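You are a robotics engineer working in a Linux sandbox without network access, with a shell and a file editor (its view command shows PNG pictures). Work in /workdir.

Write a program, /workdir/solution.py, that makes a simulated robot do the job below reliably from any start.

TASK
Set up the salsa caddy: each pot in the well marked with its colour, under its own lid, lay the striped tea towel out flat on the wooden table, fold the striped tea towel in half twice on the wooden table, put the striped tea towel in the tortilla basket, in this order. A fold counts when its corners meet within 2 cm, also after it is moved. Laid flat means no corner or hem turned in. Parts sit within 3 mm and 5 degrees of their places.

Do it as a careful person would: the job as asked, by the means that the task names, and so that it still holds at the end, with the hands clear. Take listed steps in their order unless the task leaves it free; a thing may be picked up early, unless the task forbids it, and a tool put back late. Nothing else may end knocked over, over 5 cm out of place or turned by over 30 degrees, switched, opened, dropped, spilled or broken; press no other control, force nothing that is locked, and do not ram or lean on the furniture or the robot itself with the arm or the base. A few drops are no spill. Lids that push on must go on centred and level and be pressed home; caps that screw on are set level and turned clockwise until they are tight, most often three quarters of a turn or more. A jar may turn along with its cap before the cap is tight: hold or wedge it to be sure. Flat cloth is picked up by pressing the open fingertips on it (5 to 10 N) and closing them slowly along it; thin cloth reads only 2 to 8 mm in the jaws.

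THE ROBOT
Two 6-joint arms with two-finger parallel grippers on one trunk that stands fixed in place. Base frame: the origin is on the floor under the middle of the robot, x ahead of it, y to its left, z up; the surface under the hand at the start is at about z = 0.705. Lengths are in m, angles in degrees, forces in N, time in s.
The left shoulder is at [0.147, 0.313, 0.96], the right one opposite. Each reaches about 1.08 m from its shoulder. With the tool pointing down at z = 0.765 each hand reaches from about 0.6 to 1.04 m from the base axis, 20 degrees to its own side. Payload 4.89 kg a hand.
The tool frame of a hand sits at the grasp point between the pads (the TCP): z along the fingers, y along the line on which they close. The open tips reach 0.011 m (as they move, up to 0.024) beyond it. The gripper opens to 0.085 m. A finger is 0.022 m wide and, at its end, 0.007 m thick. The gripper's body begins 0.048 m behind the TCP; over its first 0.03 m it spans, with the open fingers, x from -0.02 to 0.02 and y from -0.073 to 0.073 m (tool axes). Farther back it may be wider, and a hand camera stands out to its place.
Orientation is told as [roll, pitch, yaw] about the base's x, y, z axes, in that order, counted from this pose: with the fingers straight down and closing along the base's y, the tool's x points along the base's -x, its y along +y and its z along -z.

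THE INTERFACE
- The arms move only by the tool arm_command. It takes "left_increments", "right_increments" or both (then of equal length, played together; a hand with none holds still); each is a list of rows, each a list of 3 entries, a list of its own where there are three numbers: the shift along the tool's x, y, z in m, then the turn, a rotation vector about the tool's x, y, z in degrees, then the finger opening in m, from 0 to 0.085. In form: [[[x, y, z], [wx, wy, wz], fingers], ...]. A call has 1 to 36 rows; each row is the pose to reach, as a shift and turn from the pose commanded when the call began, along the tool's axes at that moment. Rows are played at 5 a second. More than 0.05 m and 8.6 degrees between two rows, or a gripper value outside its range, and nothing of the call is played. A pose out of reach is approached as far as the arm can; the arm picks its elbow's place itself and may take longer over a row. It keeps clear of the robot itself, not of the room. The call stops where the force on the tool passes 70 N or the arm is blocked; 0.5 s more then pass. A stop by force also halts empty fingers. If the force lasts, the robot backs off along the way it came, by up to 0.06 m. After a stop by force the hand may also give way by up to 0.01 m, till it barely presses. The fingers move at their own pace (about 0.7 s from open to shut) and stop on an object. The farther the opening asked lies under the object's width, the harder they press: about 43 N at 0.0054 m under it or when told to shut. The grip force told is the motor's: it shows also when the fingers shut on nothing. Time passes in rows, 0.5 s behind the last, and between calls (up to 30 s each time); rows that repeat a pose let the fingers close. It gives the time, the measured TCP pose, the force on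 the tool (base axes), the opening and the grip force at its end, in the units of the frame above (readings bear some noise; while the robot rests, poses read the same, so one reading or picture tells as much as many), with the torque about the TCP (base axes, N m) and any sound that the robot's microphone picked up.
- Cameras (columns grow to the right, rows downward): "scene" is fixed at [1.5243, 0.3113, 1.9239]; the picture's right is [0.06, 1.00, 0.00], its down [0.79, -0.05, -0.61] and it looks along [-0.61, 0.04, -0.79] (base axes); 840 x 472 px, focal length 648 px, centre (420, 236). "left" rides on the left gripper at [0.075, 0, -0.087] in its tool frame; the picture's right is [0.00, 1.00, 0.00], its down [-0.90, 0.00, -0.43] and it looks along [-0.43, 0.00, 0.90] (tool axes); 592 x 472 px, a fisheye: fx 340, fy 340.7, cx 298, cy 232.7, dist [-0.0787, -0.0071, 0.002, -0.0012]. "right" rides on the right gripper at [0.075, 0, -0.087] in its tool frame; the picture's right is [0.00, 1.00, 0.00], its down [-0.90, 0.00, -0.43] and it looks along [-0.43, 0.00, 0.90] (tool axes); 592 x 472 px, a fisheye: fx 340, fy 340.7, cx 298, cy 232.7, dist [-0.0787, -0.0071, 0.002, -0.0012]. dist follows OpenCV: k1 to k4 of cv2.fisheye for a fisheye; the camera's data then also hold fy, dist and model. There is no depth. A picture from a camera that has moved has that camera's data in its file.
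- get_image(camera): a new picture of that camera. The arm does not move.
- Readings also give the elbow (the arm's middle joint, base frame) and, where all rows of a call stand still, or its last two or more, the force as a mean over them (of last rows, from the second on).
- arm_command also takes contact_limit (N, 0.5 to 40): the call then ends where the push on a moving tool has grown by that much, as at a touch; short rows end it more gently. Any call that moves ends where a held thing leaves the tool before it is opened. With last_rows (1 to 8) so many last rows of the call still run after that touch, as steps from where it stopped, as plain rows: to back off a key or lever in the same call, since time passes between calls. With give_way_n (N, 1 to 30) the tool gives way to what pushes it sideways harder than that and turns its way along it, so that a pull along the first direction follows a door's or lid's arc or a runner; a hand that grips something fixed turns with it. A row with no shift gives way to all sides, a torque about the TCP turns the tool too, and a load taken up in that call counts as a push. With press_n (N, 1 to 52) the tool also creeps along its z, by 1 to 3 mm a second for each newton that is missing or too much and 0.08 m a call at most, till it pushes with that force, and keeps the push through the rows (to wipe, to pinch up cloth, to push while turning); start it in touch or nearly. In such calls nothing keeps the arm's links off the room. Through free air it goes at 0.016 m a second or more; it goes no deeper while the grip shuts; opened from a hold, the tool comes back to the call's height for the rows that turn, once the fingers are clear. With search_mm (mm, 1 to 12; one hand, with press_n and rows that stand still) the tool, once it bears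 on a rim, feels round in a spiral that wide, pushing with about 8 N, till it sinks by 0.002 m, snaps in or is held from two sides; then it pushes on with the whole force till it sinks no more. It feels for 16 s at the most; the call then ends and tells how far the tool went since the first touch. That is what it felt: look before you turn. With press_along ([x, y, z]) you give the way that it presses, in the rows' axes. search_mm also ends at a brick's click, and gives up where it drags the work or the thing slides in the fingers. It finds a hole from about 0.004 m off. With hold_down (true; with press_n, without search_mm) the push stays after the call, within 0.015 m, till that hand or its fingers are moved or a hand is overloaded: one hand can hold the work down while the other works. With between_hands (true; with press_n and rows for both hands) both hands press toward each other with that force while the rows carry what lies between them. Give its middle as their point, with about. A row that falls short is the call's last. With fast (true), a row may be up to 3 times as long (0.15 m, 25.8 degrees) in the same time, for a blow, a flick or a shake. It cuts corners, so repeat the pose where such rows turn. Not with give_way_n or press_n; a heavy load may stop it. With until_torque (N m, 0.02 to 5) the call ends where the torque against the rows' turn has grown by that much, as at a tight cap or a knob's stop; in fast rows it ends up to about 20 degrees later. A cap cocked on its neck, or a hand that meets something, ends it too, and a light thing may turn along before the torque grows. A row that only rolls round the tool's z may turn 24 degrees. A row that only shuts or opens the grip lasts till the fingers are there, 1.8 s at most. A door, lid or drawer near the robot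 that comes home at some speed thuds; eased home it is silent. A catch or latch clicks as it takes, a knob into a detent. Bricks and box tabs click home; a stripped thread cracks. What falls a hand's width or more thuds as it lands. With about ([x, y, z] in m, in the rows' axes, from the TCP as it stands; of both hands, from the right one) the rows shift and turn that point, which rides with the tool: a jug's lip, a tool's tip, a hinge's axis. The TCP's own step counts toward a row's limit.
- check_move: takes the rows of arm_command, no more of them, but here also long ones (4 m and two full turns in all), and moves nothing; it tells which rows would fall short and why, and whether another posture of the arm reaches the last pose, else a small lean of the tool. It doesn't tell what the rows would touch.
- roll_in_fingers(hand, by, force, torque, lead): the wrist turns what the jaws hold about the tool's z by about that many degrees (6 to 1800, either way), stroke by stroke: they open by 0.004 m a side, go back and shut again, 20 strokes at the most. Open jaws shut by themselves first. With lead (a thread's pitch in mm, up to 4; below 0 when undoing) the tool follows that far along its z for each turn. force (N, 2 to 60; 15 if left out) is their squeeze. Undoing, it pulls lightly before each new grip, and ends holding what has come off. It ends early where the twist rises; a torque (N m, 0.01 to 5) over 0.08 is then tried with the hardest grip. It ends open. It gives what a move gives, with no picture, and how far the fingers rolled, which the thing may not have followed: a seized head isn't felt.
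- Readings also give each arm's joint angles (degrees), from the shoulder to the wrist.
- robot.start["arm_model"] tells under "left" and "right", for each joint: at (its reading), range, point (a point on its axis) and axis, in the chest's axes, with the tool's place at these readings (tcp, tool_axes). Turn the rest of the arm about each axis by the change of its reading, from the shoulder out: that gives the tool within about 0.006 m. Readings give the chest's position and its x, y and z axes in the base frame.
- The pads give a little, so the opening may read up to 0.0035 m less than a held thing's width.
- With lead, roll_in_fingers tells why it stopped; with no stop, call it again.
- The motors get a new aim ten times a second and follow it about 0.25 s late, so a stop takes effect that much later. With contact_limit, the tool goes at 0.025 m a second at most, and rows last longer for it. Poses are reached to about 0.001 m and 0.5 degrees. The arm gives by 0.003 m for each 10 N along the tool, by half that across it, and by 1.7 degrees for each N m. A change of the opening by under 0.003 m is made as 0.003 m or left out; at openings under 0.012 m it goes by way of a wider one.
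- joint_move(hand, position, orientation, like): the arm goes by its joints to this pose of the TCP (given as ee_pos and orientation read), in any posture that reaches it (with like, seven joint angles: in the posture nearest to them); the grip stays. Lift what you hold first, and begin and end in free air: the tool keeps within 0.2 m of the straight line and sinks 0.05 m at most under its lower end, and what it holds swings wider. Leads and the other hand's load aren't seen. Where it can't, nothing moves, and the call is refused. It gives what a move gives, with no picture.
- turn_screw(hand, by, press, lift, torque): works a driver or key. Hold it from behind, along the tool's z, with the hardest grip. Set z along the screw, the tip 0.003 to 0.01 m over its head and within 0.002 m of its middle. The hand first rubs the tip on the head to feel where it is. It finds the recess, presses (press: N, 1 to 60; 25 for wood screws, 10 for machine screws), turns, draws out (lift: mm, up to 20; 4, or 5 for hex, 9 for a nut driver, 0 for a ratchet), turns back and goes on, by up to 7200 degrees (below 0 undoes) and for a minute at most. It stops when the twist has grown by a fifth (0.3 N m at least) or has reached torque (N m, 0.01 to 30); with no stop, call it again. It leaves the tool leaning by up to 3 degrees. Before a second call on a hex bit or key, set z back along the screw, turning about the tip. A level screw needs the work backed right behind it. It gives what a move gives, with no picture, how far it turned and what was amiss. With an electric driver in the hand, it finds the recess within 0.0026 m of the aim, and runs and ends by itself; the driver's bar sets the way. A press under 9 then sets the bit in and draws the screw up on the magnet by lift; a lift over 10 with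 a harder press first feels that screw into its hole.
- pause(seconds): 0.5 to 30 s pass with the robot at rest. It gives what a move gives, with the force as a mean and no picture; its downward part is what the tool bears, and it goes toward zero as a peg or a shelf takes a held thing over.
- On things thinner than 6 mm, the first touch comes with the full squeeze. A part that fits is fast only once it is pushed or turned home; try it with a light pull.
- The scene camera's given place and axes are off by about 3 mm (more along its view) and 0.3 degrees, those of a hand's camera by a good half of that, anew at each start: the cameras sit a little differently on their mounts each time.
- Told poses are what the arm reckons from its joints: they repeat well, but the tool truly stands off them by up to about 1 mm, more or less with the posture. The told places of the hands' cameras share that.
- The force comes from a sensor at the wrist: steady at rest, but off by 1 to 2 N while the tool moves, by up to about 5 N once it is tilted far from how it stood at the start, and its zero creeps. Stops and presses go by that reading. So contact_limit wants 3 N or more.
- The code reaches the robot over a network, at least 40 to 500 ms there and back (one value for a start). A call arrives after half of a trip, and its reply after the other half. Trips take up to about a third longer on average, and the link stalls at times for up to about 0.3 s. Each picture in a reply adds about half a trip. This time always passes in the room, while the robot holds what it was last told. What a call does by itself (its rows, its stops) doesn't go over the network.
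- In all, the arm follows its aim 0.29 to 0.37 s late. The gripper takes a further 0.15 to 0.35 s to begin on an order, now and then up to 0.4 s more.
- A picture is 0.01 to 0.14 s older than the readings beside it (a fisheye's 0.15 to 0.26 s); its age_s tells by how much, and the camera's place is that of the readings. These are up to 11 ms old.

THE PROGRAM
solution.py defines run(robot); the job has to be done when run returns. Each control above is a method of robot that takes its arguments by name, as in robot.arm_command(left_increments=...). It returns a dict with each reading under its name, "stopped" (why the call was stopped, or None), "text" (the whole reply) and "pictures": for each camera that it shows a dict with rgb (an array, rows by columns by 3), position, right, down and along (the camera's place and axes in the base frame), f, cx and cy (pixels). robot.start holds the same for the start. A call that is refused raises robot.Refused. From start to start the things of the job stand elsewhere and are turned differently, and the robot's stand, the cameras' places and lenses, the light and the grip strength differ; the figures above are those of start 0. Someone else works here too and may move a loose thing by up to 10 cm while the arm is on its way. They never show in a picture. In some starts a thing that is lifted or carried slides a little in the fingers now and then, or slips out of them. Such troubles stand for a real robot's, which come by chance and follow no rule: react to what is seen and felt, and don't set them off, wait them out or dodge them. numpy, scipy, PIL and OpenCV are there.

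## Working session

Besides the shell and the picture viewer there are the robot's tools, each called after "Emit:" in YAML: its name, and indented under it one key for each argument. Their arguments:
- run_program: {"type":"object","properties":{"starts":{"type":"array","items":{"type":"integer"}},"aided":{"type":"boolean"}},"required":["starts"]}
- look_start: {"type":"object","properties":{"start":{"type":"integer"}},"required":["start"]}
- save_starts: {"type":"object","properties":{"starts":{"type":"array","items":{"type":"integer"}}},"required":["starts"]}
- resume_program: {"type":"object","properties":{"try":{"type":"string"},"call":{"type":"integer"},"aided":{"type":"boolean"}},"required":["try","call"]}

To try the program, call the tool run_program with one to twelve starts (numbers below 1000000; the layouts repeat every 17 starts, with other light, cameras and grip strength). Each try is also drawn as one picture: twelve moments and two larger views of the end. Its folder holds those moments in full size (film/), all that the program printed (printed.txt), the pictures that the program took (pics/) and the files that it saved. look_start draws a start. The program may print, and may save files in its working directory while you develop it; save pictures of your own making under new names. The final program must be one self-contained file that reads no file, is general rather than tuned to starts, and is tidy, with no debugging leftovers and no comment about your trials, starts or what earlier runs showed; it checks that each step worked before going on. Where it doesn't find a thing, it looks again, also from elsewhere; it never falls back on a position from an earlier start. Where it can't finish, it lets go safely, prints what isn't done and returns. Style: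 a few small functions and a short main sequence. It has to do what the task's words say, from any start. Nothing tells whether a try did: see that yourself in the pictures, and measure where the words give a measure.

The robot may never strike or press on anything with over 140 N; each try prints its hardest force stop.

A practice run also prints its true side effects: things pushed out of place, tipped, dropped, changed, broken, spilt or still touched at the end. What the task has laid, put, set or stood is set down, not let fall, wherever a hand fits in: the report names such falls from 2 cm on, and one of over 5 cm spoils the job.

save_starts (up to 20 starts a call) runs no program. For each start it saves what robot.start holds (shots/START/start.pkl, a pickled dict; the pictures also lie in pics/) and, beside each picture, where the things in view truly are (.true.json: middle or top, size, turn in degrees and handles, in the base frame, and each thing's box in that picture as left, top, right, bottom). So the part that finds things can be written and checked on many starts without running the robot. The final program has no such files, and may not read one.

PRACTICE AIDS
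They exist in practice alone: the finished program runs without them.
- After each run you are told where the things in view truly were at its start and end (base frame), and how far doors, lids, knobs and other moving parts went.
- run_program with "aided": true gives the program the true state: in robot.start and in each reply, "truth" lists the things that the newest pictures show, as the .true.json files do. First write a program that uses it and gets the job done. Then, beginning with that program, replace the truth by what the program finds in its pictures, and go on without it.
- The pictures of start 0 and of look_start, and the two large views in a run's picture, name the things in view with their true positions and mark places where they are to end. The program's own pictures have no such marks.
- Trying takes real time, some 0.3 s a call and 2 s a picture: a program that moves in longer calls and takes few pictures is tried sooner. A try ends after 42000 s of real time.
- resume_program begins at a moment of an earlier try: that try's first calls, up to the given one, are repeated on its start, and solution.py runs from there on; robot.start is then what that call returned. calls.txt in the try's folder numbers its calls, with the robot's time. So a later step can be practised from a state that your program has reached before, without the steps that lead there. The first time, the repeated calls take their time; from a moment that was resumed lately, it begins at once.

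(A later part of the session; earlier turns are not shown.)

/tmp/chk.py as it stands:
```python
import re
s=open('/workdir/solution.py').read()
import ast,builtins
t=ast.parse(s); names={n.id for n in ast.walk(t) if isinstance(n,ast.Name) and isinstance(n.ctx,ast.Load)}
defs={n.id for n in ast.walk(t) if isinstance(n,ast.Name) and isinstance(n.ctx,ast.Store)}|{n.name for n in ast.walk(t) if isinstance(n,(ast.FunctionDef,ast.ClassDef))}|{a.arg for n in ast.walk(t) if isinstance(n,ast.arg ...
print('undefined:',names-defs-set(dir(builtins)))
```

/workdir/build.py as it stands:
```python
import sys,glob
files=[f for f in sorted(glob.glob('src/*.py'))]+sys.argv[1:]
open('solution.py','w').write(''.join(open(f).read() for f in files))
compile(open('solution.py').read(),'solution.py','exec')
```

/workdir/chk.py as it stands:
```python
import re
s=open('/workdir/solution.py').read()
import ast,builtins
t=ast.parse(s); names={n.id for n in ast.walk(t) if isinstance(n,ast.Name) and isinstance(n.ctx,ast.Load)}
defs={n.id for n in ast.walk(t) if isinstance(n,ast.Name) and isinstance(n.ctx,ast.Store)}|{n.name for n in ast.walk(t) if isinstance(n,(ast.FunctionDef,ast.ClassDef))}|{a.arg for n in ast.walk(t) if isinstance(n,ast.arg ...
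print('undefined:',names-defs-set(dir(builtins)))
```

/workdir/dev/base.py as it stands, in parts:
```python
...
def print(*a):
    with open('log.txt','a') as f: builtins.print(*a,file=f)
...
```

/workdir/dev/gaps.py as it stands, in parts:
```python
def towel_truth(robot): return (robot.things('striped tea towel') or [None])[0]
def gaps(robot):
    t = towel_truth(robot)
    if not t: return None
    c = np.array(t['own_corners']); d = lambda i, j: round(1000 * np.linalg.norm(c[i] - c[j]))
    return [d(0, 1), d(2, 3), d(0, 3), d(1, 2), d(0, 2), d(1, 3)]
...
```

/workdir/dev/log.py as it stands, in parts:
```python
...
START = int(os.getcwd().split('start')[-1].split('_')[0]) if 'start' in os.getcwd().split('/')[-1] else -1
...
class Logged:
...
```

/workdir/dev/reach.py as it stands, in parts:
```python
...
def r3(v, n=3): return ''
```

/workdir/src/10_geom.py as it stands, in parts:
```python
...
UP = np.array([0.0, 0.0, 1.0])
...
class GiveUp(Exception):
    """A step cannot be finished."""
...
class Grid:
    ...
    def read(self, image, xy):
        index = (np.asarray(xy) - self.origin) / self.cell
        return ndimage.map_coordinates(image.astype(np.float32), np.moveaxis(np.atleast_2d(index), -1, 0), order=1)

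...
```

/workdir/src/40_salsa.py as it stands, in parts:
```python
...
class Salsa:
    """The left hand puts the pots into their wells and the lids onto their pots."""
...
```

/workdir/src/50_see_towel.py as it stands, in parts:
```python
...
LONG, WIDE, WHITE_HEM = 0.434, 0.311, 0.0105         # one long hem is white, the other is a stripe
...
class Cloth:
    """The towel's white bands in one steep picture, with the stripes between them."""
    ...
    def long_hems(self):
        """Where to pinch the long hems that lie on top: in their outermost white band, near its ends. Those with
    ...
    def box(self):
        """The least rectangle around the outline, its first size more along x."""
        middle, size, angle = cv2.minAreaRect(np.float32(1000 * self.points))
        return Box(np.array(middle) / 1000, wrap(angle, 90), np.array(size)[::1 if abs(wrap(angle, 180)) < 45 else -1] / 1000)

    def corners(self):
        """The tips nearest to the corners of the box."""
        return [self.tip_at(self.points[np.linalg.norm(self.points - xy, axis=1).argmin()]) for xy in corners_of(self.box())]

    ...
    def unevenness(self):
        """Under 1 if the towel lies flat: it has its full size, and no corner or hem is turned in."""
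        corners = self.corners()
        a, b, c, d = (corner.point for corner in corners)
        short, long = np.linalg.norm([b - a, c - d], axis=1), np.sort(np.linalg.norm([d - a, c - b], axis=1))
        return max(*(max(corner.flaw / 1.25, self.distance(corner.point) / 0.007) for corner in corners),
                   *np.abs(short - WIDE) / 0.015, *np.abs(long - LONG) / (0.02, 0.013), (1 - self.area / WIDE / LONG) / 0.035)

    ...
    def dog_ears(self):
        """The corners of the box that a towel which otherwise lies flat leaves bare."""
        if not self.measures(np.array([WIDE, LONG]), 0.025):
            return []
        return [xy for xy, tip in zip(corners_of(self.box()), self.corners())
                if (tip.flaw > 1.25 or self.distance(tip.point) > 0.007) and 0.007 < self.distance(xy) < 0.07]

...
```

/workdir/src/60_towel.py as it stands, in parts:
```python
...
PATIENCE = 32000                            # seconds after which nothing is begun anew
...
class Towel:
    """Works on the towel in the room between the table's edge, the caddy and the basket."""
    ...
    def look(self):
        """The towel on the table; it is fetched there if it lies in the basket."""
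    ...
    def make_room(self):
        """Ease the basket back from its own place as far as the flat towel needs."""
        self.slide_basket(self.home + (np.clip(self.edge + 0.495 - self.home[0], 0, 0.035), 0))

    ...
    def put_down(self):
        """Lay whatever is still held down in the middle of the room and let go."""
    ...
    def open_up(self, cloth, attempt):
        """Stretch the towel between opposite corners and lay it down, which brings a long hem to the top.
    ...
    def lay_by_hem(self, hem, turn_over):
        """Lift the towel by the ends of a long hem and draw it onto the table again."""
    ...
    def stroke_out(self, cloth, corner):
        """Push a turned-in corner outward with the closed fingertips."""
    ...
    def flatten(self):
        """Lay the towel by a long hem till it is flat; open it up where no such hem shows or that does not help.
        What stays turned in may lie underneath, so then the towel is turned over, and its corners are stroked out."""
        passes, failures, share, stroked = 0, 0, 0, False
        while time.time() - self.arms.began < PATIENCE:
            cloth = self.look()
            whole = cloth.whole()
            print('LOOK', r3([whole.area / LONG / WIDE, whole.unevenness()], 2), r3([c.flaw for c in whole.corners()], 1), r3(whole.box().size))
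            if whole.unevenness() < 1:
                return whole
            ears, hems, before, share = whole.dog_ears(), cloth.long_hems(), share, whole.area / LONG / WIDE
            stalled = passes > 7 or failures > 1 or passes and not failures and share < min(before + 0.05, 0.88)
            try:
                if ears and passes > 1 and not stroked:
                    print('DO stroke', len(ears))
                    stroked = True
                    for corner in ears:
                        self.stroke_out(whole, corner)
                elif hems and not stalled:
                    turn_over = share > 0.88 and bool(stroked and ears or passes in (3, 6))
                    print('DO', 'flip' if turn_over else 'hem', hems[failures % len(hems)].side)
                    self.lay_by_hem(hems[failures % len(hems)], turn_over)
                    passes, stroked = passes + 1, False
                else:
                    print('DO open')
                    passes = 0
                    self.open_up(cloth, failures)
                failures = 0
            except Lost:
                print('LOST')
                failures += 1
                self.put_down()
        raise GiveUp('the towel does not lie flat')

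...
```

```bash
cd /workdir; cat src/50_see_towel.py; cat src/10_geom.py
```

```text
# ---------------------------------------------------------------- seeing the towel and its surroundings

LONG, WIDE, WHITE_HEM = 0.434, 0.311, 0.0105         # one long hem is white, the other is a stripe
BASKET, BASKET_RIM = np.array([0.214, 0.278]), TABLE + 0.036
Box = namedtuple('Box', 'middle angle size')       # a level rectangle; size is along the angle and across it
Tip = namedtuple('Tip', 'point inward along across flaw bulk')
Tip.__doc__ = """A tip of the outline with its ways into the cloth. The flaw is under 1 for a flat corner of the towel;
the bulk is the share of its surroundings that the cloth covers."""
Hem = namedtuple('Hem', 'right left side')         # side is 1 if the cloth lies toward the robot


class Lost(Exception):
    """The towel is not where, or not as, it should be."""


def warmth(rgb):
    """About 0 for white, 0.5 to 1 for wood, more for the stripes."""
    return ndimage.gaussian_filter(np.log(rgb[..., 0] / rgb[..., 2]), 0.6)


def corners_of(box):
    return box.middle + (np.array([(-1, -1), (1, -1), (1, 1), (-1, 1)]) * box.size / 2) @ [ray(box.angle), ray(box.angle + 90)]


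def find_table_edge(picture):
    """The x at which the bright, warm table top begins."""
    x, y, _ = picture['position']
    grid = Grid((x - 0.135, x + 0.05), (y - 0.2, y + 0.2), 0.001)
    rgb, seen = sample(picture, grid.points(TABLE))
    wood = warmth(rgb) + np.log(rgb[..., 0])
    steps = np.median((wood[6:] - wood[:-6]) * seen[:-6], 1)
    return grid.xy[3 + steps.argmax(), 0, 0] if steps.max() > 0.25 else None


def find_basket(picture, near):
    """The basket by its walls, which are yellower than all around them, or None."""
    grid, best = Grid.around((0, 0), 0.3, 0.003), (0.03, None)
    sizes = [tuple(np.rint((BASKET[::-1] + margin) / grid.cell).astype(int) | 1) for margin in (-0.018, 0.012, 0.042)]
    for angle in np.arange(-36, 37, 1.5):
        xy = near + grid.xy @ np.array([ray(angle), ray(angle + 90)])
        rgb, seen = sample(picture, np.dstack([xy, np.full(xy.shape[:2], BASKET_RIM)]))
        yellow = np.log(rgb[..., 1] ** 2 / rgb[..., 0] / rgb[..., 2])
        yellow = np.clip(yellow - np.median(yellow[seen]), 0, 0.1) * seen
        sums = [cv2.boxFilter(yellow, -1, size, normalize=False) for size in sizes]
        walls, ground = np.diff(sums, axis=0) / np.diff(np.prod(sizes, 1))[:, None, None]
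        if np.max(walls - ground) > best[0]:
            best = np.max(walls - ground), Box(xy[np.unravel_index(np.argmax(walls - ground), walls.shape)], angle, BASKET)
    return best[1]


def find_step(picture, point, way, width):
    """The sharpest edge about a point that crosses a direction, rather one that leads into the white."""
    offsets = np.arange(-0.016, 0.016, 0.0005)
    xy = point + offsets[:, None, None] * way + np.linspace(-width, width, 17)[:, None] * ray(heading(way) + 90)
    whiteness = np.log(sample(picture, np.dstack([xy, np.full(xy.shape[:2], TABLE + 0.002)]))[0][..., 2] + 30)
    steps = whiteness[6:] - whiteness[:-6]
    score = ndimage.gaussian_filter(np.maximum(steps, -0.5 * steps).mean(1), 1.5)
    print('   STEP', r3(offsets[3 + score.argmax()], 4), r3(score.max(), 2))
    if score.max() < 0.12:
        raise Lost
    return point + offsets[3 + score.argmax()] * way


class Cloth:
    """The towel's white bands in one steep picture, with the stripes between them."""

    def __init__(self, picture, grid, z=TABLE + 0.002):
        self.rgb, self.seen = sample(picture, grid.points(z))
        self.grid, self.z, self.warm = grid, z, warmth(self.rgb)
        self.white = self.white_bands(self.rgb, self.seen)
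        body = ndimage.binary_fill_holes(grid.morph(self.white, cv2.MORPH_CLOSE, 0.022))
        self.cover(body & grid.morph(biggest(grid.morph(body, cv2.MORPH_OPEN, 0.016)), cv2.MORPH_DILATE, 0.014), self.white)
        rows, columns = np.gradient(grid.blur(self.warm, 0.002))
        self.grain = -(rows + 1j * columns) ** 2 * (self.depth > 0.004)      # twice the stripes' direction
        self.lay = np.arctan2(grid.blur(self.grain.imag, 0.01), grid.blur(self.grain.real, 0.01))
        self.white_depth = grid.depth(self.white & self.mask)

    def cover(self, mask, sharp):
        """Take a mask as the cloth; its rim counts where it is sharp."""
        self.mask, self.points, self.depth = mask, self.grid.xy[mask], self.grid.depth(mask)
        self.area, self.rim = len(self.points) * self.grid.cell ** 2, mask & sharp & (self.depth < self.grid.cell)

    def resembling(self, part):
        """Where the picture looks more like a part of the cloth than like the ground around it."""
        colour = np.log(self.rgb)
        cloth, ground = colour[part & (self.depth > 0.004)], colour[self.seen & (np.abs(self.depth + 0.022) < 0.008)]
        if min(len(cloth), len(ground)) < 50:
            return np.zeros_like(part)
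        contrast = cloth.mean(0) - ground.mean(0)
        weights = np.linalg.solve(np.cov(cloth.T) + np.cov(ground.T) + 1e-4 * np.eye(3), contrast)
        return (colour - ground.mean(0)) @ weights > 0.6 * contrast @ weights

    def whole(self, layered=False):
        """The cloth with a stripe that runs along its rim and, if it lies in layers, with the hems that stick out."""
        grid, whole, fringe = self.grid, copy(self), self.resembling(self.white_depth < -0.003)
        fringe = (fringe | self.resembling(self.white)) & (self.depth > -0.04) if layered else fringe & (self.depth > -0.016)
        whole.cover(biggest(grid.morph(grid.morph(self.mask | fringe, cv2.MORPH_CLOSE, 0.006), cv2.MORPH_OPEN, 0.006)), True)
        return whole

    def white_bands(self, rgb, seen):
        """Grow the surely white up to sharp edges; glare fades softly into the wood and so stays out."""
        grid, blue = self.grid, rgb[..., 2]
        ground = ndimage.grey_closing(self.warm, size=2 * [int(0.07 / grid.cell)])
        sure = seen & (ground - self.warm > 0.5) & (blue > 1.25 * np.median(blue[seen]))
        sure &= biggest(grid.morph(grid.morph(sure, cv2.MORPH_CLOSE, 0.022), cv2.MORPH_OPEN, 0.02))
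        if not sure.any():
            return sure
        excess, dim = self.warm - np.median(self.warm[sure]), blue / np.median(blue[sure])
        beside_edge = grid.morph(ndimage.gaussian_gradient_magnitude(self.warm, 1) > 0.07, cv2.MORPH_DILATE, 0.012)
        seeds = np.where(sure & beside_edge & (np.abs(excess) < 0.07), 1, 2 * (~seen | (np.abs(excess - 0.1) > 0.32) | (dim < 0.45)))
        image = np.uint8(np.clip(np.dstack([60 + 200 * excess, 100 * dim, 0 * dim]), 0, 255))
        labels = cv2.watershed(np.pad(image, ((1, 1), (1, 1), (0, 0))), np.pad(seeds.astype(np.int32), 1))[1:-1, 1:-1]
        return (labels == 1) | (labels < 0) & (excess < 0.35)

    def inside(self, xy):
        return self.grid.read(self.depth, xy)

    def tips(self):
        hull = cv2.approxPolyDP(cv2.convexHull(np.float32(1000 * self.points)), 6, True)[:, 0].astype(float) / 1000
        return [self.tip_at(point) for point in hull]

    def tip_at(self, point):
        """One of the towel's corners has two straight edges that meet squarely, one of them along the stripes."""
        distance = np.linalg.norm(self.grid.xy - point, axis=-1)
        inward, bulk = unit(self.grid.xy[self.mask & (distance < 0.05)].mean(0) - point), self.mask[distance < 0.05].mean()
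        grain = self.grain[distance < 0.08].sum()
        rim = self.grid.xy[self.rim & (distance > 0.02) & (distance < 0.08)]
        edges = [rim[side * (rim - point) @ ray(heading(inward) + 90) > 0] for side in (1, -1)]
        if min(map(len, edges)) < 10:
            return Tip(point, inward, inward, inward, 9.0, bulk)
        ways, normals = np.array([np.linalg.svd(edge - edge.mean(0))[2] for edge in edges]).swapaxes(0, 1)
        apex = np.linalg.lstsq(normals, [edge.mean(0) @ normal for edge, normal in zip(edges, normals)], rcond=None)[0]
        along, across = sorted((way * np.sign(way @ inward) for way in ways), key=lambda way: abs(wrap(2 * heading(way) - np.degrees(np.angle(grain)))))
        flaw = max(self.distance(apex) / 0.008, abs(along @ across) / 0.25,
                   max(np.std(edge @ normal) for edge, normal in zip(edges, normals)) / 0.0027,
                   abs(wrap(2 * heading(along) - np.degrees(np.angle(grain)))) / 25)
        return Tip(apex if flaw < 2 else point, inward, along, across, flaw, bulk)

    def pinch_spot(self, point, angles, margin):
        """The place nearest to a point where both fingertips rest on cloth, and the line along which they close."""
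        spots = Grid.around(point, 0.09, 0.002).xy.reshape(-1, 2)
        best = (np.inf, None, None)
        for angle in angles:
            tips = np.array(list(product((-0.0235, 0, 0.0235), (-0.008, 0.008)))) @ [ray(angle), ray(angle + 90)]
            cost = np.linalg.norm(spots - point, axis=1) + 5 * np.maximum(margin - self.inside(spots[:, None] + tips).min(1), 0)
            best = min(best, (cost.min(), spots[cost.argmin()], angle), key=lambda choice: choice[0])
        return best[1:]

    def stripes(self, xy, reach=0.04):
        """The heading of the stripes about a point."""
        return np.degrees(np.angle(self.grain[np.linalg.norm(self.grid.xy - xy, axis=-1) < reach].sum())) / 2

    def parallel(self, angle):
        """1 where the stripes run at this heading, -1 where they run across it."""
        return np.cos(self.lay - np.radians(2 * angle))

    def long_bands(self):
        """The middle lines, from right to left, of the white bands that show for nearly the towel's length."""
        across, along = np.moveaxis(Grid((-0.24, 0.24), (-0.3, 0.3), 0.003).xy[..., None], 2, 0)
        runs, bands = [], []
        for angle, bend in product(range(30, 151, 3), (-0.5, 0, 0.5)):
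            xy = self.points.mean(0) + along * ray(angle) + (across + bend * along ** 2) * ray(angle + 90)
            inside = self.grid.read(np.minimum(1000 * self.white_depth - 1.5, self.parallel(angle) - 0.3), xy) > 0
            labels, _ = ndimage.label(inside, [[0, 0, 0], [1, 1, 1], [0, 0, 0]])
            runs += [xy[run][0] for run in ndimage.find_objects(labels) if run[1].stop - run[1].start > 100]
        for run in sorted(runs, key=len, reverse=True):
            if all(np.linalg.norm(band - run[len(run) // 2], axis=1).min() > 0.025 for band in bands):
                shifts = np.outer(np.linspace(-0.016, 0.016, 17), ray(heading(run[-1] - run[0]) + 90))
                middle = shifts[self.grid.read(self.white_depth, run[:, None] + shifts).argmax(1)]
                bands.append(run + ndimage.median_filter(middle, (21, 1)))
        return bands

    def long_hems(self):
        """Where to pinch the long hems that lie on top: in their outermost white band, near its ends. Those with
        flat corners come first, and of these the far one, since drawing the towel over the table's edge smooths it."""
        hems, tips = [], self.tips()
        for band in self.long_bands():
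            angle = heading(band[-1] - band[0])
            across, neighbour = ray(angle + 90), (self.parallel(angle) > 0.6) & (self.white_depth > 0.009)
            beside = [self.grid.read(neighbour, band + np.array([0.04, 0.05])[:, None, None] * side * across).max(0).mean() for side in (1, -1)]
            if min(beside) > 0.3 or max(beside) < 0.45:
                continue
            side, spots = np.sign(beside[0] - beside[1]), []
            merit = min(0.003 * len(band), 0.41) + 0.008 * side
            for end, inward in ((band[0], ray(angle)), (band[-1], -ray(angle))):
                spot = end + 0.03 * inward - 0.014 * side * across
                tip = min(tips, key=lambda tip: np.linalg.norm(tip.point - end))
                if np.linalg.norm(tip.point - end) < 0.06:
                    spot += inward * min((tip.point - end) @ inward, 0)
                    merit += 0.08 * (2 - np.clip(tip.flaw, 1, 2))
                spots.append(self.pinch_spot(spot, [angle], 0.004)[0])
            hems.append((merit, Hem(*spots, side)))
        return [hem for _, hem in sorted(hems, key=lambda pair: -pair[0])]

    def box(self):
        """The least rectangle around the outline, its first size more along x."""
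        middle, size, angle = cv2.minAreaRect(np.float32(1000 * self.points))
        return Box(np.array(middle) / 1000, wrap(angle, 90), np.array(size)[::1 if abs(wrap(angle, 180)) < 45 else -1] / 1000)

    def corners(self):
        """The tips nearest to the corners of the box."""
        return [self.tip_at(self.points[np.linalg.norm(self.points - xy, axis=1).argmin()]) for xy in corners_of(self.box())]

    def distance(self, xy):
        return np.linalg.norm(self.points - xy, axis=1).min()

    def unevenness(self):
        """Under 1 if the towel lies flat: it has its full size, and no corner or hem is turned in."""
        corners = self.corners()
        a, b, c, d = (corner.point for corner in corners)
        short, long = np.linalg.norm([b - a, c - d], axis=1), np.sort(np.linalg.norm([d - a, c - b], axis=1))
        return max(*(max(corner.flaw / 1.25, self.distance(corner.point) / 0.007) for corner in corners),
                   *np.abs(short - WIDE) / 0.015, *np.abs(long - LONG) / (0.02, 0.013), (1 - self.area / WIDE / LONG) / 0.035)

    def measures(self, size, slack=0.02):
        """Whether the outline is a well filled rectangle of about this size."""
        found = self.box().size if self.area else np.zeros(2)
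        return np.abs(found - size - 0.004).max() < slack and self.area > 0.9 * found.prod()

    def dog_ears(self):
        """The corners of the box that a towel which otherwise lies flat leaves bare."""
        if not self.measures(np.array([WIDE, LONG]), 0.025):
            return []
        return [xy for xy, tip in zip(corners_of(self.box()), self.corners())
                if (tip.flaw > 1.25 or self.distance(tip.point) > 0.007) and 0.007 < self.distance(xy) < 0.07]

    def halving_line(self, insets=(0, 0)):
        """Two points, near its ends, of the line that runs away from the robot and halves the cloth."""
        axes = np.array([ray(self.box().angle), ray(self.box().angle + 90)])
        along, across = axes @ self.points.T
        core = along[np.abs(across - across.mean()) < 0.025]
        ends = np.percentile(core, 0.5) + insets[0], np.percentile(core, 99.5) - insets[1]
        return np.array([(end, (np.max(section) + np.min(section)) / 2) for end in ends
                         for section in [across[np.abs(along - end) < 0.022]]]) @ axes

    def white_side(self):
        """The way from the stripe's edge that halves the towel into the white beside it."""
        box = self.box()
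        along, across = [ray(box.angle), ray(box.angle + 90)] @ (self.grid.xy[self.white & self.mask] - box.middle).T
        offsets = across[along > 0] - np.percentile(across[along > 0], (0.5, 99.5)).mean()
        return ray(box.angle + 90) * np.sign(offsets[np.abs(offsets) < 0.024].mean())

    def first_band(self, y):
        """The x at which the nearest white band of full width begins, behind a stripe of full width."""
        xs = self.points[:, 0].min() + np.arange(-0.015, 0.09, 0.001)
        white = self.grid.read(self.white, np.stack(np.meshgrid(xs, y + np.linspace(-0.003, 0.003, 7)), -1)).mean(0) > 0.5
        for run, in ndimage.find_objects(ndimage.label(white)[0]):
            if 29 < run.stop - run.start < 43 and not white[run.start - 8:run.start].any():
                return xs[run.start]
        return xs[-1]

    def corner_gap(self, aslant, hem):
        """How far apart the four corners of the folded towel lie. The outline shows those that stick out. The uppermost
        lies a hem's width before the first white band, whose end a picture taken aslant shows as a fine dark line."""
        corners = [self.points[np.argmin(self.points @ ray(self.box().angle + angle))] for angle in (13, 70)]
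        x = self.first_band(corners[1][1] + 0.025) + 0.014
        rim = self.points[np.abs(self.points[:, 0] - x) < 0.006, 1].min(initial=corners[1][1] + 0.03)
        ys, along = rim + np.arange(0.045, -0.01, -0.0005), np.linspace(-0.006, 0.006, 13)
        blue = [sample(aslant, np.dstack(np.broadcast_arrays(x + along, ys[:, None] + slant * along, self.z + 0.002)))[0][..., 2]
                for slant in np.linspace(-0.3, 0.3, 7)]
        drops = np.log(np.mean(blue, 2)[:, :-3] / np.mean(blue, 2)[:, 3:]).max(0)
        edges = ys[:-3][(drops > 0.09) & (drops == ndimage.maximum_filter1d(drops, 7))]
        print('     line', r3(edges - rim), r3(drops[(drops > 0.04) & (drops == ndimage.maximum_filter1d(drops, 7))], 2))
        y = rim + (np.ptp(edges) if len(edges) else 0.03)
        corners += [(self.first_band(y + 0.005) - 0.0095 - hem, end) for end in (y, (y + rim) / 2)]
        print('   CORNERS', r3(np.array(corners) - corners[0])); global DBG; DBG = corners, self
        return max(np.hypot(*np.subtract(a, b)) for a, b in product(corners, corners))
"""Set up the salsa caddy, then spread, fold and stow the striped tea towel."""
import time
from collections import Counter, namedtuple
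from copy import copy
from itertools import permutations, product

import cv2
import numpy as np
from scipy import ndimage
from scipy.optimize import least_squares
from scipy.spatial.transform import Rotation

SIDE = {'left': 1, 'right': -1}
UP = np.array([0.0, 0.0, 1.0])
WOOD = np.array([1.32, 1.0, 0.745])


class GiveUp(Exception):
    """A step cannot be finished."""


# ---------------------------------------------------------------- geometry

def unit(v):
    return np.asarray(v, float) / (np.linalg.norm(v) + 1e-12)


def heading(v):
    return float(np.degrees(np.arctan2(v[1], v[0])))


def ray(angle):
    return np.array([np.cos(np.radians(angle)), np.sin(np.radians(angle))])


def wrap(angle, period=360.0, middle=0.0):
    return (angle - middle + period / 2) % period - period / 2 + middle


def at(xy, z):
    return np.array([xy[0], xy[1], z], float)


def turn(rotation_vector):
    return Rotation.from_rotvec(rotation_vector, degrees=True).as_matrix()


def chain(second, first):
    """One turn after another, all as rotation vectors."""
    return Rotation.from_matrix(turn(second) @ turn(first)).as_rotvec(degrees=True)


def lean_between(a, b):
    """The shortest turn from one direction to another, as a rotation vector."""
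    return unit(np.cross(a, b)) * np.degrees(np.arctan2(np.linalg.norm(np.cross(a, b)), np.dot(a, b)))


def tool(yaw=0.0, roll=0.0, pitch=0.0):
    """Tool axes for an orientation as the robot tells it."""
    return Rotation.from_euler('xyz', [roll, pitch, yaw], degrees=True).as_matrix() @ np.diag([-1.0, 1.0, -1.0])


def project(picture, points):
    """Pixels (column, row) of points of the base frame."""
    axes = np.array([picture['right'], picture['down'], picture['along']], float)
    local = (np.asarray(points, float) - picture['position']) @ axes.T
    across = np.hypot(local[..., 0], local[..., 1]) + 1e-9
    angle = np.minimum(np.arctan2(across, local[..., 2]), 1.35)
    if picture.get('model') == 'fisheye':
        radius = angle * np.polyval([*picture['dist'][::-1], 1.0], angle ** 2)
    else:
        radius = np.tan(angle)
    return np.stack([picture['cx'] + picture['f'] * radius * local[..., 0] / across,
                     picture['cy'] + picture.get('fy', picture['f']) * radius * local[..., 1] / across], -1)


def onto_level(picture, points, z):
    """Where the lines of sight through some points meet the level z."""
    eye = np.array(picture['position'], float)
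    return eye[:2] + (points[..., :2] - eye[:2]) * ((z - eye[2]) / (points[..., 2:] - eye[2]))


def unhidden(picture, pixels):
    """Which pixels show the room rather than the camera's rim or the open fingers."""
    u, v = pixels[..., 0], pixels[..., 1]
    rows, columns = picture['rgb'].shape[:2]
    inside = (u > 1) & (v > 1) & (u < columns - 2) & (v < rows - 2)
    if picture.get('model') != 'fisheye':
        return inside
    u, v = np.abs(u - picture['cx']), v - picture['cy']
    return inside & (np.hypot(u, v) < 292) & ((v < 34) | ((u < 88) & (v < 170)) | (v < 34 + 0.9 * (u - 160)) & (v < 95))


def colour_gains(picture):
    """The gains for red, green and blue that give the wood in a picture its usual hue."""
    r, g, b = picture['rgb'].reshape(-1, 3).T + 1.0
    wood = (r > np.maximum(110, 1.25 * b)) & (g < 250)
    if np.sum(wood & (r < 250)) < 2000:
        return np.ones(3)
    return WOOD / [np.median((r / g)[wood & (r < 250)]), 1, np.median((b / g)[wood])]


def balanced(picture, gains):
    """The picture without its colour cast; overexposed red is restored from green and blue as it would be on wood."""
    r, g, b = np.moveaxis(picture['rgb'] * gains, -1, 0)
    restored = np.minimum(g + np.clip(1.25 * (g - b), 0, 0.32 * g), 255)
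    return dict(picture, rgb=np.float32(np.dstack([np.maximum(r, restored * (picture['rgb'][..., 0] > 250)), g, b]).clip(0, 255)))


def sample(picture, points):
    """Colours that a picture shows at a sheet of points, and where it shows any."""
    pixels = project(picture, points).astype(np.float32)
    colours = cv2.remap(picture['rgb'], pixels[..., 0], pixels[..., 1], cv2.INTER_LINEAR)
    return colours.astype(np.float32) + 1, unhidden(picture, pixels)


class Grid:
    """A level raster: rows run along x, columns along y."""

    def __init__(self, x, y, cell):
        self.cell, self.origin = cell, np.array([x[0], y[0]])
        self.xy = np.stack(np.meshgrid(np.arange(*x, cell), np.arange(*y, cell), indexing='ij'), -1)

    @classmethod
    def around(cls, xy, half, cell):
        return cls((xy[0] - half, xy[0] + half), (xy[1] - half, xy[1] + half), cell)

    def points(self, z):
        return np.dstack([self.xy, np.full(self.xy.shape[:2], z)])

    def read(self, image, xy):
        index = (np.asarray(xy) - self.origin) / self.cell
        return ndimage.map_coordinates(image.astype(np.float32), np.moveaxis(np.atleast_2d(index), -1, 0), order=1)

    def blur(self, image, sigma):
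        return ndimage.gaussian_filter(image.astype(np.float32), sigma / self.cell)

    def depth(self, mask):
        """The distance to the mask's border, negative outside it."""
        inside, outside = (cv2.distanceTransform(np.pad(m, 1, constant_values=edge).astype(np.uint8), cv2.DIST_L2, 5)
                           for m, edge in ((mask, False), (~mask, True)))
        return (np.where(inside > 0, inside - 0.5, 0.5 - outside))[1:-1, 1:-1] * self.cell

    def border(self, mask):
        """Points along the mask's outer borders."""
        contours, _ = cv2.findContours(mask.astype(np.uint8), cv2.RETR_EXTERNAL, cv2.CHAIN_APPROX_NONE)
        return self.origin + np.vstack([c[:, 0, ::-1] for c in contours] + [np.zeros((0, 2))]) * self.cell

    def morph(self, mask, operation, diameter):
        size = int(round(diameter / self.cell)) | 1
        kernel = cv2.getStructuringElement(cv2.MORPH_ELLIPSE, (size, size))
        padded = np.pad(mask.astype(np.uint8), size)
        return cv2.morphologyEx(padded, operation, kernel)[size:-size, size:-size] > 0


def parts(mask):
    labels, count = ndimage.label(mask)
    return [labels == k for k in range(1, count + 1)]


def biggest(mask, weight=None):
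    """The connected part of a mask that has the most weight."""
    labels, count = ndimage.label(mask)
    if not count:
        return mask
    return labels == 1 + np.argmax(ndimage.sum(mask if weight is None else weight, labels, range(1, count + 1)))
```

```bash
cd /workdir; cat dev/log.py; echo ------; cat dev/gaps.py; echo ------; cat dev/reach.py; echo -----; cat mock.py; echo -----; cat dev/e70.py; echo ----; cat seq.py; ls runs | tail -5; nproc; uptime
```

```text
import builtins, os, time
START = int(os.getcwd().split('start')[-1].split('_')[0]) if 'start' in os.getcwd().split('/')[-1] else -1
def print(*a):
    with open('log.txt', 'a') as f: builtins.print(*a, file=f)
def r3(v, n=3): return np.round(np.asarray(v, float), n).tolist()
LIMIT = 3600
class TimeUp(Exception): pass
class Logged:
    def __init__(s, r): s.r = r; s.start = r.start; s.Refused = r.Refused; s.truth = {}; s.n = 0; s.last = None; s.t0 = time.time(); s.keep(r.start)
    def keep(s, r):
        if 'truth' in r: s.truth = r['truth']
    def things(s, n): return [t for t in s.truth if t['name'] == n]
    def tell(s):
        for t in s.things('striped tea towel'):
            line = f"   TOWEL {t['own_corners']} open {t['lies_open']} top {t['top_z']}".replace(', ', ',')
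            if line != s.last: print(line); s.last = line
    def __getattr__(s, name):
        def call(**k):
            if time.time() - s.t0 > LIMIT: raise TimeUp
            r = getattr(s.r, name)(**k); s.n += 1; s.keep(r)
            if name == 'get_image':
                print(f"#{s.n} PIC {k['camera']}")
                if 'truth' in r:
                    import json; json.dump(r['truth'], open(f'truth{s.n:03d}.json', 'w'))
            else:
                for h in SIDE:
                    if h + '_increments' in k or name != 'arm_command':
                        o = {a: b for a, b in k.items() if 'incr' not in a}
                        print(f"#{s.n} t={r['t']:.0f}/{time.time()-s.t0:.0f} {h[0]} {r[h+'_ee_pos']} o={r[h+'_orientation']} F={r[h+'_ft_force']} w={r[h+'_opening']} g={r[h+'_grasp_force']} {o or ''} {(r['stopped'] or '')[:150]}".replace(', ', ','))
            s.text = r.get('text'); s.tell()
            return r
        return call
------

def towel_truth(robot): return (robot.things('striped tea towel') or [None])[0]
def gaps(robot):
    t = towel_truth(robot)
    if not t: return None
    c = np.array(t['own_corners']); d = lambda i, j: round(1000 * np.linalg.norm(c[i] - c[j]))
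    return [d(0, 1), d(2, 3), d(0, 3), d(1, 2), d(0, 2), d(1, 3)]
def report(robot):
    global print
    plain = print
    def print(*a):
        plain(*a)
        if a and a[0] == 'GRIP' and a[1] == 2 and 'AGAIN' in globals(): robot.get_image(camera='right')
        if a and a[0] == 'FOLDED':
            g = gaps(robot); plain('   GAPS', g)
            if g: builtins.print(f"{'#%d ' % robot.n * (a[1] == 1)}{max(g[:2]) if a[1] == 1 else max(g)}", end=', ' if a[1] < 3 else '; ')
        if a and str(a[0]).startswith(('Stopped', 'The job')): builtins.print(*a)
------

def run(robot):
    arms = Arms(robot)
    class Fake:
        def __init__(s, c, w, l): s.c = np.array(c); s.w, s.l = w, l; s.area = 1; s.points = s.c[None]
        def box(s): return Box(s.c, 0, np.array([s.w, s.l]))
        def whole(s, layered=0): return s
        def measures(s, *a): return True
        def white_side(s): return ray(90)
        def stripes(s, xy): return 90
        def halving_line(s, inset=0): return s.c + np.outer((-1, 1), ray(0)) * (s.w / 2 - np.array(inset))[..., None]
        def pinch_spot(s, p, angles, m): return p + .02 * unit(s.c - p), angles[0]
        def tips(s): return [Tip(s.c + d, -unit(d), 0, 0, 1, .2) for d in ((.14, .2), (-.14, -.2), (.14, -.2), (-.14, .2))]
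    global Cloth, find_step, find_basket, find_table_edge
    find_step = lambda picture, point, *a: point
    Towel.holds = lambda s, h: arms.aim[h].opening < .001
    opening = arms.opening; arms.opening = lambda h: max(opening(h), .0032)
    for ex, yc, bx, by in ((.486, .169, .944, .252), (.486, .12, .961, .187), (.436, .22, .924, .313), (.386, .27, .87, .339), (.336, .12, .79, .19)):
        print('layout', ex, yc)
        find_table_edge = lambda p: ex; find_basket = lambda p, near: Box(np.array([bx, by]), 5, BASKET)
        t = Towel(arms, Caddy({'red': np.array([ex + .14, yc + .33])}, ray(0)))
        find_basket = lambda p, near: Box(near, 0, BASKET); t.make_room()
        f = Fake((ex + .16, yc), WIDE, LONG); Cloth = lambda *a: f
        def go(name, *a):
            print('  ', name)
            try: t.look(); getattr(t, name)(*a)
            except Lost: print('   lost'); t.put_down()
        f.pinch_spot = lambda p, angles, m: (p + .02 * unit(f.c - p), angles[0]); go('open_up', f, 0)
        go('fold', f.halving_line(.016), FOLDS[0]); f = Fake((ex + .16, yc), LONG / 2, WIDE); go('fold', t.bare_hem(f), FOLDS[1]); f = Fake((ex + .123, yc - .025), *PACKET)
        f.corner_gap = lambda *a: 0; t.check_corners(f); f.c = t.crest[0] + (.173, 0)
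        go('stow'); t.make_room()
        t.look_in_basket(); f.c = t.basket.middle; print('   fetch'); t.fetch(f); t.slide_basket(t.home)
def r3(v, n=3): return ''
-----
"""smoke test: python3 mock.py START  (kinematic mock; pictures are the start's)"""
import pickle,json,sys,os,runpy,numpy as np
from scipy.spatial.transform import Rotation as Rot
sys.path.insert(0,'/workdir/dev'); import kin
n=int(sys.argv[1]); S=pickle.load(open(f'/workdir/shots/{n}/start.pkl','rb')); T=json.load(open(f'/workdir/shots/{n}/pics/000_scene.true.json'))['things']
D=np.diag([-1.,1,-1])
class R:
    class Refused(Exception): pass
    def __init__(s):
        s.start=dict(S,truth=T); s.t=0; s.p={h:(np.array(S[h+'_ee_pos']),kin.ori(*S[h+'_orientation']),.085) for h in('left','right')}; s.q={h:None for h in s.p}
    def reply(s):
        r=dict(t=s.t,stopped=None,text='',truth=T)
        for h,(p,A,g) in s.p.items():
            r.update({h+'_ee_pos':p.round(4).tolist(),h+'_orientation':Rot.from_matrix(A@D).as_euler('xyz',degrees=True).round(1).tolist(),h+'_ft_force':[0,0,0],h+'_mean force':[0,0,0],h+'_moment':[0,0,0],h+'_opening':round(max(g,.003),4),h+'_grasp_force':0})
        return r
    def arm_command(s,**k):
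        L={len(v) for a,v in k.items() if 'incr' in a}; assert len(L)==1 and 1<=min(L)<=36,L
        json.dumps(k)
        for h in s.p:
            if h+'_increments' in k:
                p0,A0,_=s.p[h]; a,B=np.zeros(3),np.eye(3)
                for i,(d,w,g) in enumerate(k[h+'_increments']):
                    if i%8==7: s.q[h]=kin.ik(h,p0+A0@a,A0@B,s.q[h])[0]
                    W=Rot.from_rotvec(w,degrees=True).as_matrix(); assert np.linalg.norm(d-a)<=.05 and np.degrees(Rot.from_matrix(B.T@W).magnitude())<=8.6 and 0<=g<=.085,(d,a,w,g); a,B=np.array(d),W
                s.p[h]=(p0+A0@a,A0@B,g); s.q[h],e=kin.ik(h,s.p[h][0],s.p[h][1],s.q[h])
                if e>.002: print('UNREACHABLE',h,s.p[h][0].round(3),round(e,3),s.q[h].round())
        s.t+=.2*min(L)+.5; return s.reply()
    def pause(s,seconds): s.t+=seconds; return s.reply()
    def get_image(s,camera): return dict(pictures={camera:S['pictures'][camera]},truth=T,text='',stopped=None)
os.makedirs(f'/tmp/mock_start{n}',exist_ok=True); os.chdir(f'/tmp/mock_start{n}'); open('log.txt','w')
r=R(); runpy.run_path('/workdir/solution.py')['run'](r); print('ok, t',round(r.t))
-----

LIMIT = 1500
def ware_truth(robot): return [(t['name'][6], r3(t['centre']), t['tilt']) for t in robot.truth if t['name'] in ('salsa pot', 'salsa lid') and t['tilt'] > 30]
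def topple(robot, salsa, rng):
    arms = salsa.arms; kind, colour = ('pot', 'lid')[START % 2], COLOURS[START // 2 % 3]
    for attempt in range(3):
        found = salsa.search(salsa.survey(), kind, colour, 0)
        if found and salsa.pick(*found): break
    near = np.mean(list(salsa.caddy.wells.values()), 0); spot = near + (0.08, 0.22)
    if kind == 'pot':
        salsa.move(To(at(spot, 0.85), 135), To(at(spot, TABLE + 0.06), lean=63 * at(ray(225), 0)), step=0.03)
    else:
        salsa.move(To(at(spot, 0.87), 60), To(at(spot, 0.86), lean=100 * at(ray(240), 0)), step=0.03)
    salsa.move(To(opening=OPEN), To(), To()); salsa.move(arms.above('left', 0.06), To(at(spot, 0.92), 0))
    picture = salsa.survey(); builtins.print(kind, 'toppled', ware_truth(robot))
    if START // 2 % 3:
        for t in ware_truth(robot):
            ware = salsa.examine(np.array(t[1][:2]), colour)
            if not ware: builtins.print('not seen fallen'); continue
            yaw = min(range(-135, 176, 5), key=lambda yaw: ware.axis[:2] @ ray(yaw)); grasp = ware.middle - 0.0073 * (ware.kind == 'lid') * ware.axis
            salsa.move(To(at(grasp, TABLE + 0.15), yaw), To(grasp + 0.06 * UP, yaw, 0.075))
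            salsa.move(To(grasp + 0.011 * UP), step=0.005, contact_limit=6); salsa.move(To(opening=0.048))
            goal = salsa.origin[:2] + rng.uniform(-0.01, 0.01, 2); yaw = rng.uniform(-130, 175)
            salsa.move(arms.above('left', 0.1), To(at(goal, TABLE + 0.13), yaw), To(at(goal, TABLE + 0.06)), step=0.03)
            salsa.move(arms.above('left', -0.045), step=0.005, contact_limit=3); salsa.withdraw(0.07)
            salsa.survey(); builtins.print('shuffled', round(yaw), ware_truth(robot))
def run(robot):
    robot = Logged(robot); arms = Arms(robot)
    up = Salsa.stand_up
    def stand_up(self, ware, clearing):
        up(self, ware, clearing); self.look(clearing); builtins.print('#%d' % robot.n, 'stood', ware.kind, round(tilt_of(ware)), round(heading(ware.axis)), ware_truth(robot))
    Salsa.stand_up = stand_up
    try:
        arms.move({'right': [To([0.45, -0.25, 1.1], 0)], 'left': [To([0.575, 0.58, 1.05], 0)]})
        salsa = Salsa(arms); topple(robot, salsa, np.random.default_rng(START))
        salsa.set_up(); builtins.print('DONE', robot.n)
    except (GiveUp, TimeUp) as e: builtins.print('STOP', e, robot.n)
----
import sys,re
run=sys.argv[1]
for s in sys.argv[2:]:
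    out=[]; op=None; n=0
    for l in open(f'runs/{run}_start{s}/log.txt'):
        m=re.match(r'#(\d+)',l); n=int(m[1]) if m else n
        if 'TOWEL' in l: op=l.split('open ')[1].split()[0]
        if l.startswith('LOOK'): out.append(f"| #{n} {op} u{float(l.split()[2][:-1]):.1f}")
        elif l.startswith('DO'): out.append(''.join(l.split()[1:]))
        elif 'SPAN' in l: out.append(l.split()[1][1:4])
        elif l.startswith('FOLDED'): out.append('F'+l.split()[1][5:8])
        elif 'GAPS' in l: out.append(l.strip()[5:].replace(' ',''))
        elif l.startswith(('LOST',)): out.append(l.strip())
    print(s,' '.join(out))
096_start157
096_start158
096_start159
096_start160
096_start161
2
 21:11:12 up 13:16,  0 users,  load average: 0.45, 0.24, 0.14
```

```bash
cd /workdir; python3 - <<'E'
import re
p='src/50_see_towel.py'; s=open(p).read()
s=s.replace('''    """The towel is not where, or not as, it should be."""

''','''    """The towel is not where, or not as, it should be."""


TROUBLE = (Lost, ValueError, IndexError, cv2.error)        # all but the first come from an outline that makes no sense

''')
open(p,'w').write(s)
p='src/60_towel.py'; s=open(p).read()
old=s[s.index("        passes, failures, share, stroked = 0, 0, 0, False"):s.index("        raise GiveUp('the towel does not lie flat')")]
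new='''        passes, failures, share, stroked = 0, 0, 0, False
        while time.time() - self.arms.began < PATIENCE:
            cloth = self.look()
            try:
                whole = cloth.whole()
                print('LOOK', r3([whole.area / LONG / WIDE, whole.unevenness()], 2), r3([c.flaw for c in whole.corners()], 1), r3(whole.box().size))
                if whole.unevenness() < 1:
                    return whole
                ears, hems, before, share = whole.dog_ears(), cloth.long_hems(), share, whole.area / LONG / WIDE
                stalled = passes > 7 or failures > 1 or passes and not failures and share < min(before + 0.05, 0.88)
                if ears and passes > 1 and not stroked:
                    print('DO stroke', len(ears))
                    stroked = True
                    for corner in ears:
                        self.stroke_out(whole, corner)
                elif hems and not stalled:
                    turn_over = share > 0.88 and bool(stroked and ears or passes in (3, 6))
                    print('DO', 'flip' if turn_over else 'hem', hems[failures % len(hems)].side)
                    self.lay_by_hem(hems[failures % len(hems)], turn_over)
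                    passes, stroked = passes + 1, False
                else:
                    print('DO open')
                    passes = 0
                    self.open_up(cloth, failures)
                failures = 0
            except TROUBLE as e:
                print('LOST', repr(e))
                failures += 1
                self.put_down()
'''
s=s.replace(old,new)
s=s.replace('''            except Lost:
                print('LOST FOLD')''','''            except TROUBLE as e:
                print('LOST FOLD', repr(e))''')
open(p,'w').write(s)
E
grep -n "TROUBLE" src/*.py; python3 -c "
import numpy as np; print(np.__version__, issubclass(np.linalg.LinAlgError, ValueError))"
python3 build.py dev/reach.py && python3 mock.py 0 | tail -40; python3 chk.py; ls dev/e6*.py; cat dev/e67.py; cat dev/full.py
```

```text
src/50_see_towel.py:18:TROUBLE = (Lost, ValueError, IndexError, cv2.error)        # all but the first come from an outline that makes no sense
src/60_towel.py:290:            except TROUBLE as e:
src/60_towel.py:427:            except TROUBLE as e:
2.3.5 True
   fold
GRIP 2 0.0032 0.0032
GAP 
   stow
BASKET  0
BASKET  0
AGAIN 0.005 0.0032 0.0032
FOLDED 3 ('', '', '')
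GAP 
BASKET  0
BASKET  0
   fetch
BASKET  0
BASKET  0
layout 0.336 0.12
BASKET  5
BASKET  0
   open_up
   TAIL 
   SPAN 
   fold
GRIP 1 0.0032 0.0032
   WHITE 
TOP 0.0032  
BOTTOM 
   fold
GRIP 2 0.0032 0.0032
GAP 
   stow
BASKET  0
BASKET  0
AGAIN 0.005 0.0032 0.0032
FOLDED 3 ('', '', '')
GAP 
BASKET  0
BASKET  0
   fetch
BASKET  0
BASKET  0
ok, t 1025
undefined: set()
dev/e6.py
dev/e60.py
dev/e61.py
dev/e62.py
dev/e63.py
dev/e64.py
dev/e65.py
dev/e66.py
dev/e67.py

def setup(robot):
    robot.start.setdefault('pictures', {}); [robot.start['pictures'].setdefault(h, None) for h in SIDE]
    robot = Logged(robot); arms = Arms(robot); arms.gains = {h: np.array(g) for h, g in GAINS.items()}
    t = Towel.__new__(Towel); t.arms, t.holding, t.edge, t.y = arms, set(), EDGE, YC
    return robot, arms, t
def tell(robot, arms, what):
    c = own(robot)[ORDER]; I = lambda v: str(np.rint(1000 * np.asarray(v)).astype(int).tolist()).replace(' ', '')
    p = arms.position('right'); d = unit((arms.position('left') - p)[:2]); n = ray(heading(d) + 90)
    builtins.print(f'#{robot.n}', what, 'w', arms.opening('right'), arms.opening('left'), 'side', I((c[:, :2] - p[:2]) @ n), 'along', I((c[:, :2] - p[:2]) @ d), 'drop', I(p[2] - c[:, 2]))
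def run(robot):
    robot, arms, t = setup(robot); fold = FOLDS[1]; stage = P.get('stage', 0); T = lambda w: tell(robot, arms, w)
    if stage == 0:
        cloth = Cloth(arms.picture('left'), t.room()).whole()
        (hem, spine), white = cloth.halving_line((0, 0.013)), cloth.white_side()
        way, yaw = unit(spine - hem), heading(spine - hem)
        def on_middle(picture, point, inset): return find_step(picture, point + inset * way, white, 0.0045) - inset * way - 0.0015 * white
        def middle_of_hem(inset):
            picture = arms.picture('right'); return on_middle(picture, find_step(picture, hem, way, 0.02), inset)
        t.hover({'right': To(hem + 0.02 * way, yaw, 0.032), 'left': To(spine, yaw, fold.opening, fold.lean * at(ray(yaw + 90), 0))})
        spine, hem = on_middle(arms.picture('left'), spine, -0.01), middle_of_hem(0.016)
        side = ray(yaw + 90); top = hem; deep = P.get('deep', .06); back = deep + P.get('back', .024)
        t.gather({'right': To(hem + deep * way + P.get('ty', 0) * side, yaw, P.get('o', .032))}, force=5); T('top')
        if not t.holds('right'): return
        arms.move({'right': [arms.above('right', P.get('up', .008)), To(at(hem + back * way, TOUCH + .004 + P.get('up', .008)))]}, step=0.005); T('back')
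        hem = middle_of_hem(0.007); builtins.print('top', r3(top, 4), 'hem', r3(hem, 4), 'spine', r3(spine, 4), 'way', r3(way, 4))
        arms.move({'right': [To(at(hem + (back - .001) * way + P.get('dy', 0) * side, TOUCH + rise)) for rise in (.004 + P.get('up', .008), 0.005)]}, step=0.005)
        sm = P.get('smooth', .022)
        if sm:
            arms.move({'right': [To(), To()]}, press_n=5)
            arms.move({'right': [To(opening=o) for o in (0.01, sm, sm)]}, press_n=5)
        else:
            arms.move({'right': [To(opening=.014)]})
        arms.move({'right': [arms.above('right', 0.035), To(at(hem + .03 * way, TOUCH + .04))]}); robot.get_image(camera='right'); T('smoothed')
    else:
        hem, spine, way = np.array(HEM), np.array(SPINE), np.array(WAY); robot.get_image(camera='right')
    side = ray(heading(way) + 90)
    near, far = hem + P.get('inset', .0005) * way + P.get('by', 0) * side, spine
    middle, start, half = (near + far) / 2, heading(far - near), np.linalg.norm(far - near) / 2
    if stage <= 2:
        spots = at_both_ends(fold, half, (middle, 0, start, 0))
        t.pinch({h: spots[h][0]._replace(opening=o) for h, o in (('left', fold.opening), ('right', PINCH))}); robot.get_image(camera='right'); T('pinched')
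    else:
        t.holding = set(SIDE)
        for h in SIDE: arms.aim[h] = arms.aim[h]._replace(opening=0)
    half = np.linalg.norm((arms.position('left') - arms.position('right'))[:2]) / 2 - P.get('slack', .0015)
    high, rest = fold.before[1] / 2 + 0.035, np.add((t.edge, t.y), fold.rest); back = np.array([max(t.edge - 0.05, 0.3), rest[1]])
    aloft = [(middle + (back - middle) * share, high, start + (90 - start) * share, 0) for share in np.linspace(0, 1, 5)]
    step = P.get('step', .025)
    if P.get('split'):
        for rise in (.07, .12, high):
            t.carry(at_both_ends(fold, half, (middle, rise, start, 0)), step); robot.get_image(camera='right'); T(f'lift {rise}')
        t.carry(at_both_ends(fold, half, *aloft[1:3]), step); T('half turn')
        t.carry(at_both_ends(fold, half, *aloft[3:]), step); T('turned')
        t.carry(at_both_ends(fold, half, (back, .07, 90, 0)), step); T('beyond')
    else:
        t.carry(at_both_ends(fold, half, *aloft, (back, 0.07, 90, 0)), step); T('beyond')
    if P.get('land'):
        half += .001; down, bent = (rest, 0.008, 90, fold.tilt), (rest - (0.0004 * fold.bend, 0), 0.007, 90, fold.tilt - fold.bend)
        t.carry(at_both_ends(fold, half, ((t.edge + 0.03, rest[1]), 0.03, 90, 0), (rest - (0.025, 0), 0.025, 90, fold.tilt), down, bent, bent, down), 0.02)
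        arms.move({hand: [To(opening=0.02)] for hand in SIDE})
        arms.move(at_both_ends(fold, half, (rest + (fold.leave[0], 0), fold.leave[1], 90, fold.tilt)), step=0.012); t.rise(); robot.get_image(camera='right'); T('landed')
        c = own(robot); builtins.print('gap', max(np.linalg.norm(a - b) for a in c for b in c))

# dev wrapper: logs every call, reports truth at the checks; TOWEL_ONLY starts skip the pots; AGAIN repeats the towel
_run = run
def run(robot):
    robot = Logged(robot); report(robot)
    if TOWEL_ONLY(START): Salsa.set_up = Salsa.survey
    if AGAIN:
        once = Towel.put_away
        def put_away(self):
            while True:
                once(self); print('ACCEPTED'); builtins.print('ok', end=' ')
                if time.time() - robot.t0 > LIMIT - 2700: return
                self.fetch(self.look_in_basket())
        Towel.put_away = put_away
    try: _run(robot)
    except TimeUp: builtins.print('TIME UP at', robot.n)
```

```bash
cd /workdir; cat > dev/e71.py <<'E'

LIMIT = 3400
_run = run
def run(robot):
    robot = Logged(robot); Salsa.set_up = Salsa.survey
    stripes, slant = Cloth.stripes, [45 * (START % 3 != 0)]
    Cloth.stripes = lambda s, *a: stripes(s, *a) + slant[0]
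    opened = Towel.open_up
    def open_up(self, *a):
        opened(self, *a); slant[0] = 0
    Towel.open_up = open_up
    def state(what):
        t = towel_truth(robot); g = gaps(robot)
        builtins.print(what, '#%d' % robot.n, g[:4], t['lies_open'], t['top_z'], end='; ')
    def put_away(self):
        self.make_room()
        while True:
            self.flatten(); state('flat')
            try:
                hem = self.look().long_hems()[0]
                print('DO', 'forcedflip', hem.side); self.lay_by_hem(hem, True)
                self.flatten(); state('flipped')
                slant[0] = 45; print('DO open'); self.open_up(self.look(), 0)
            except TROUBLE as e:
                print('LOST', repr(e)); self.put_down()
    Towel.put_away = put_away
    try: _run(robot)
    except TimeUp: builtins.print('TIME UP at', robot.n)
E
python3 build.py dev/log.py dev/gaps.py dev/e71.py && python3 chk.py; grep -n "stripes(" src/*.py
```

```text
undefined: set()
src/50_see_towel.py:154:    def stripes(self, xy, reach=0.04):
src/60_towel.py:198:        angles = wrap(cloth.stripes(tip.point + 0.03 * tip.inward) + np.array([0, 90]), 180, heading(tip.inward))
```

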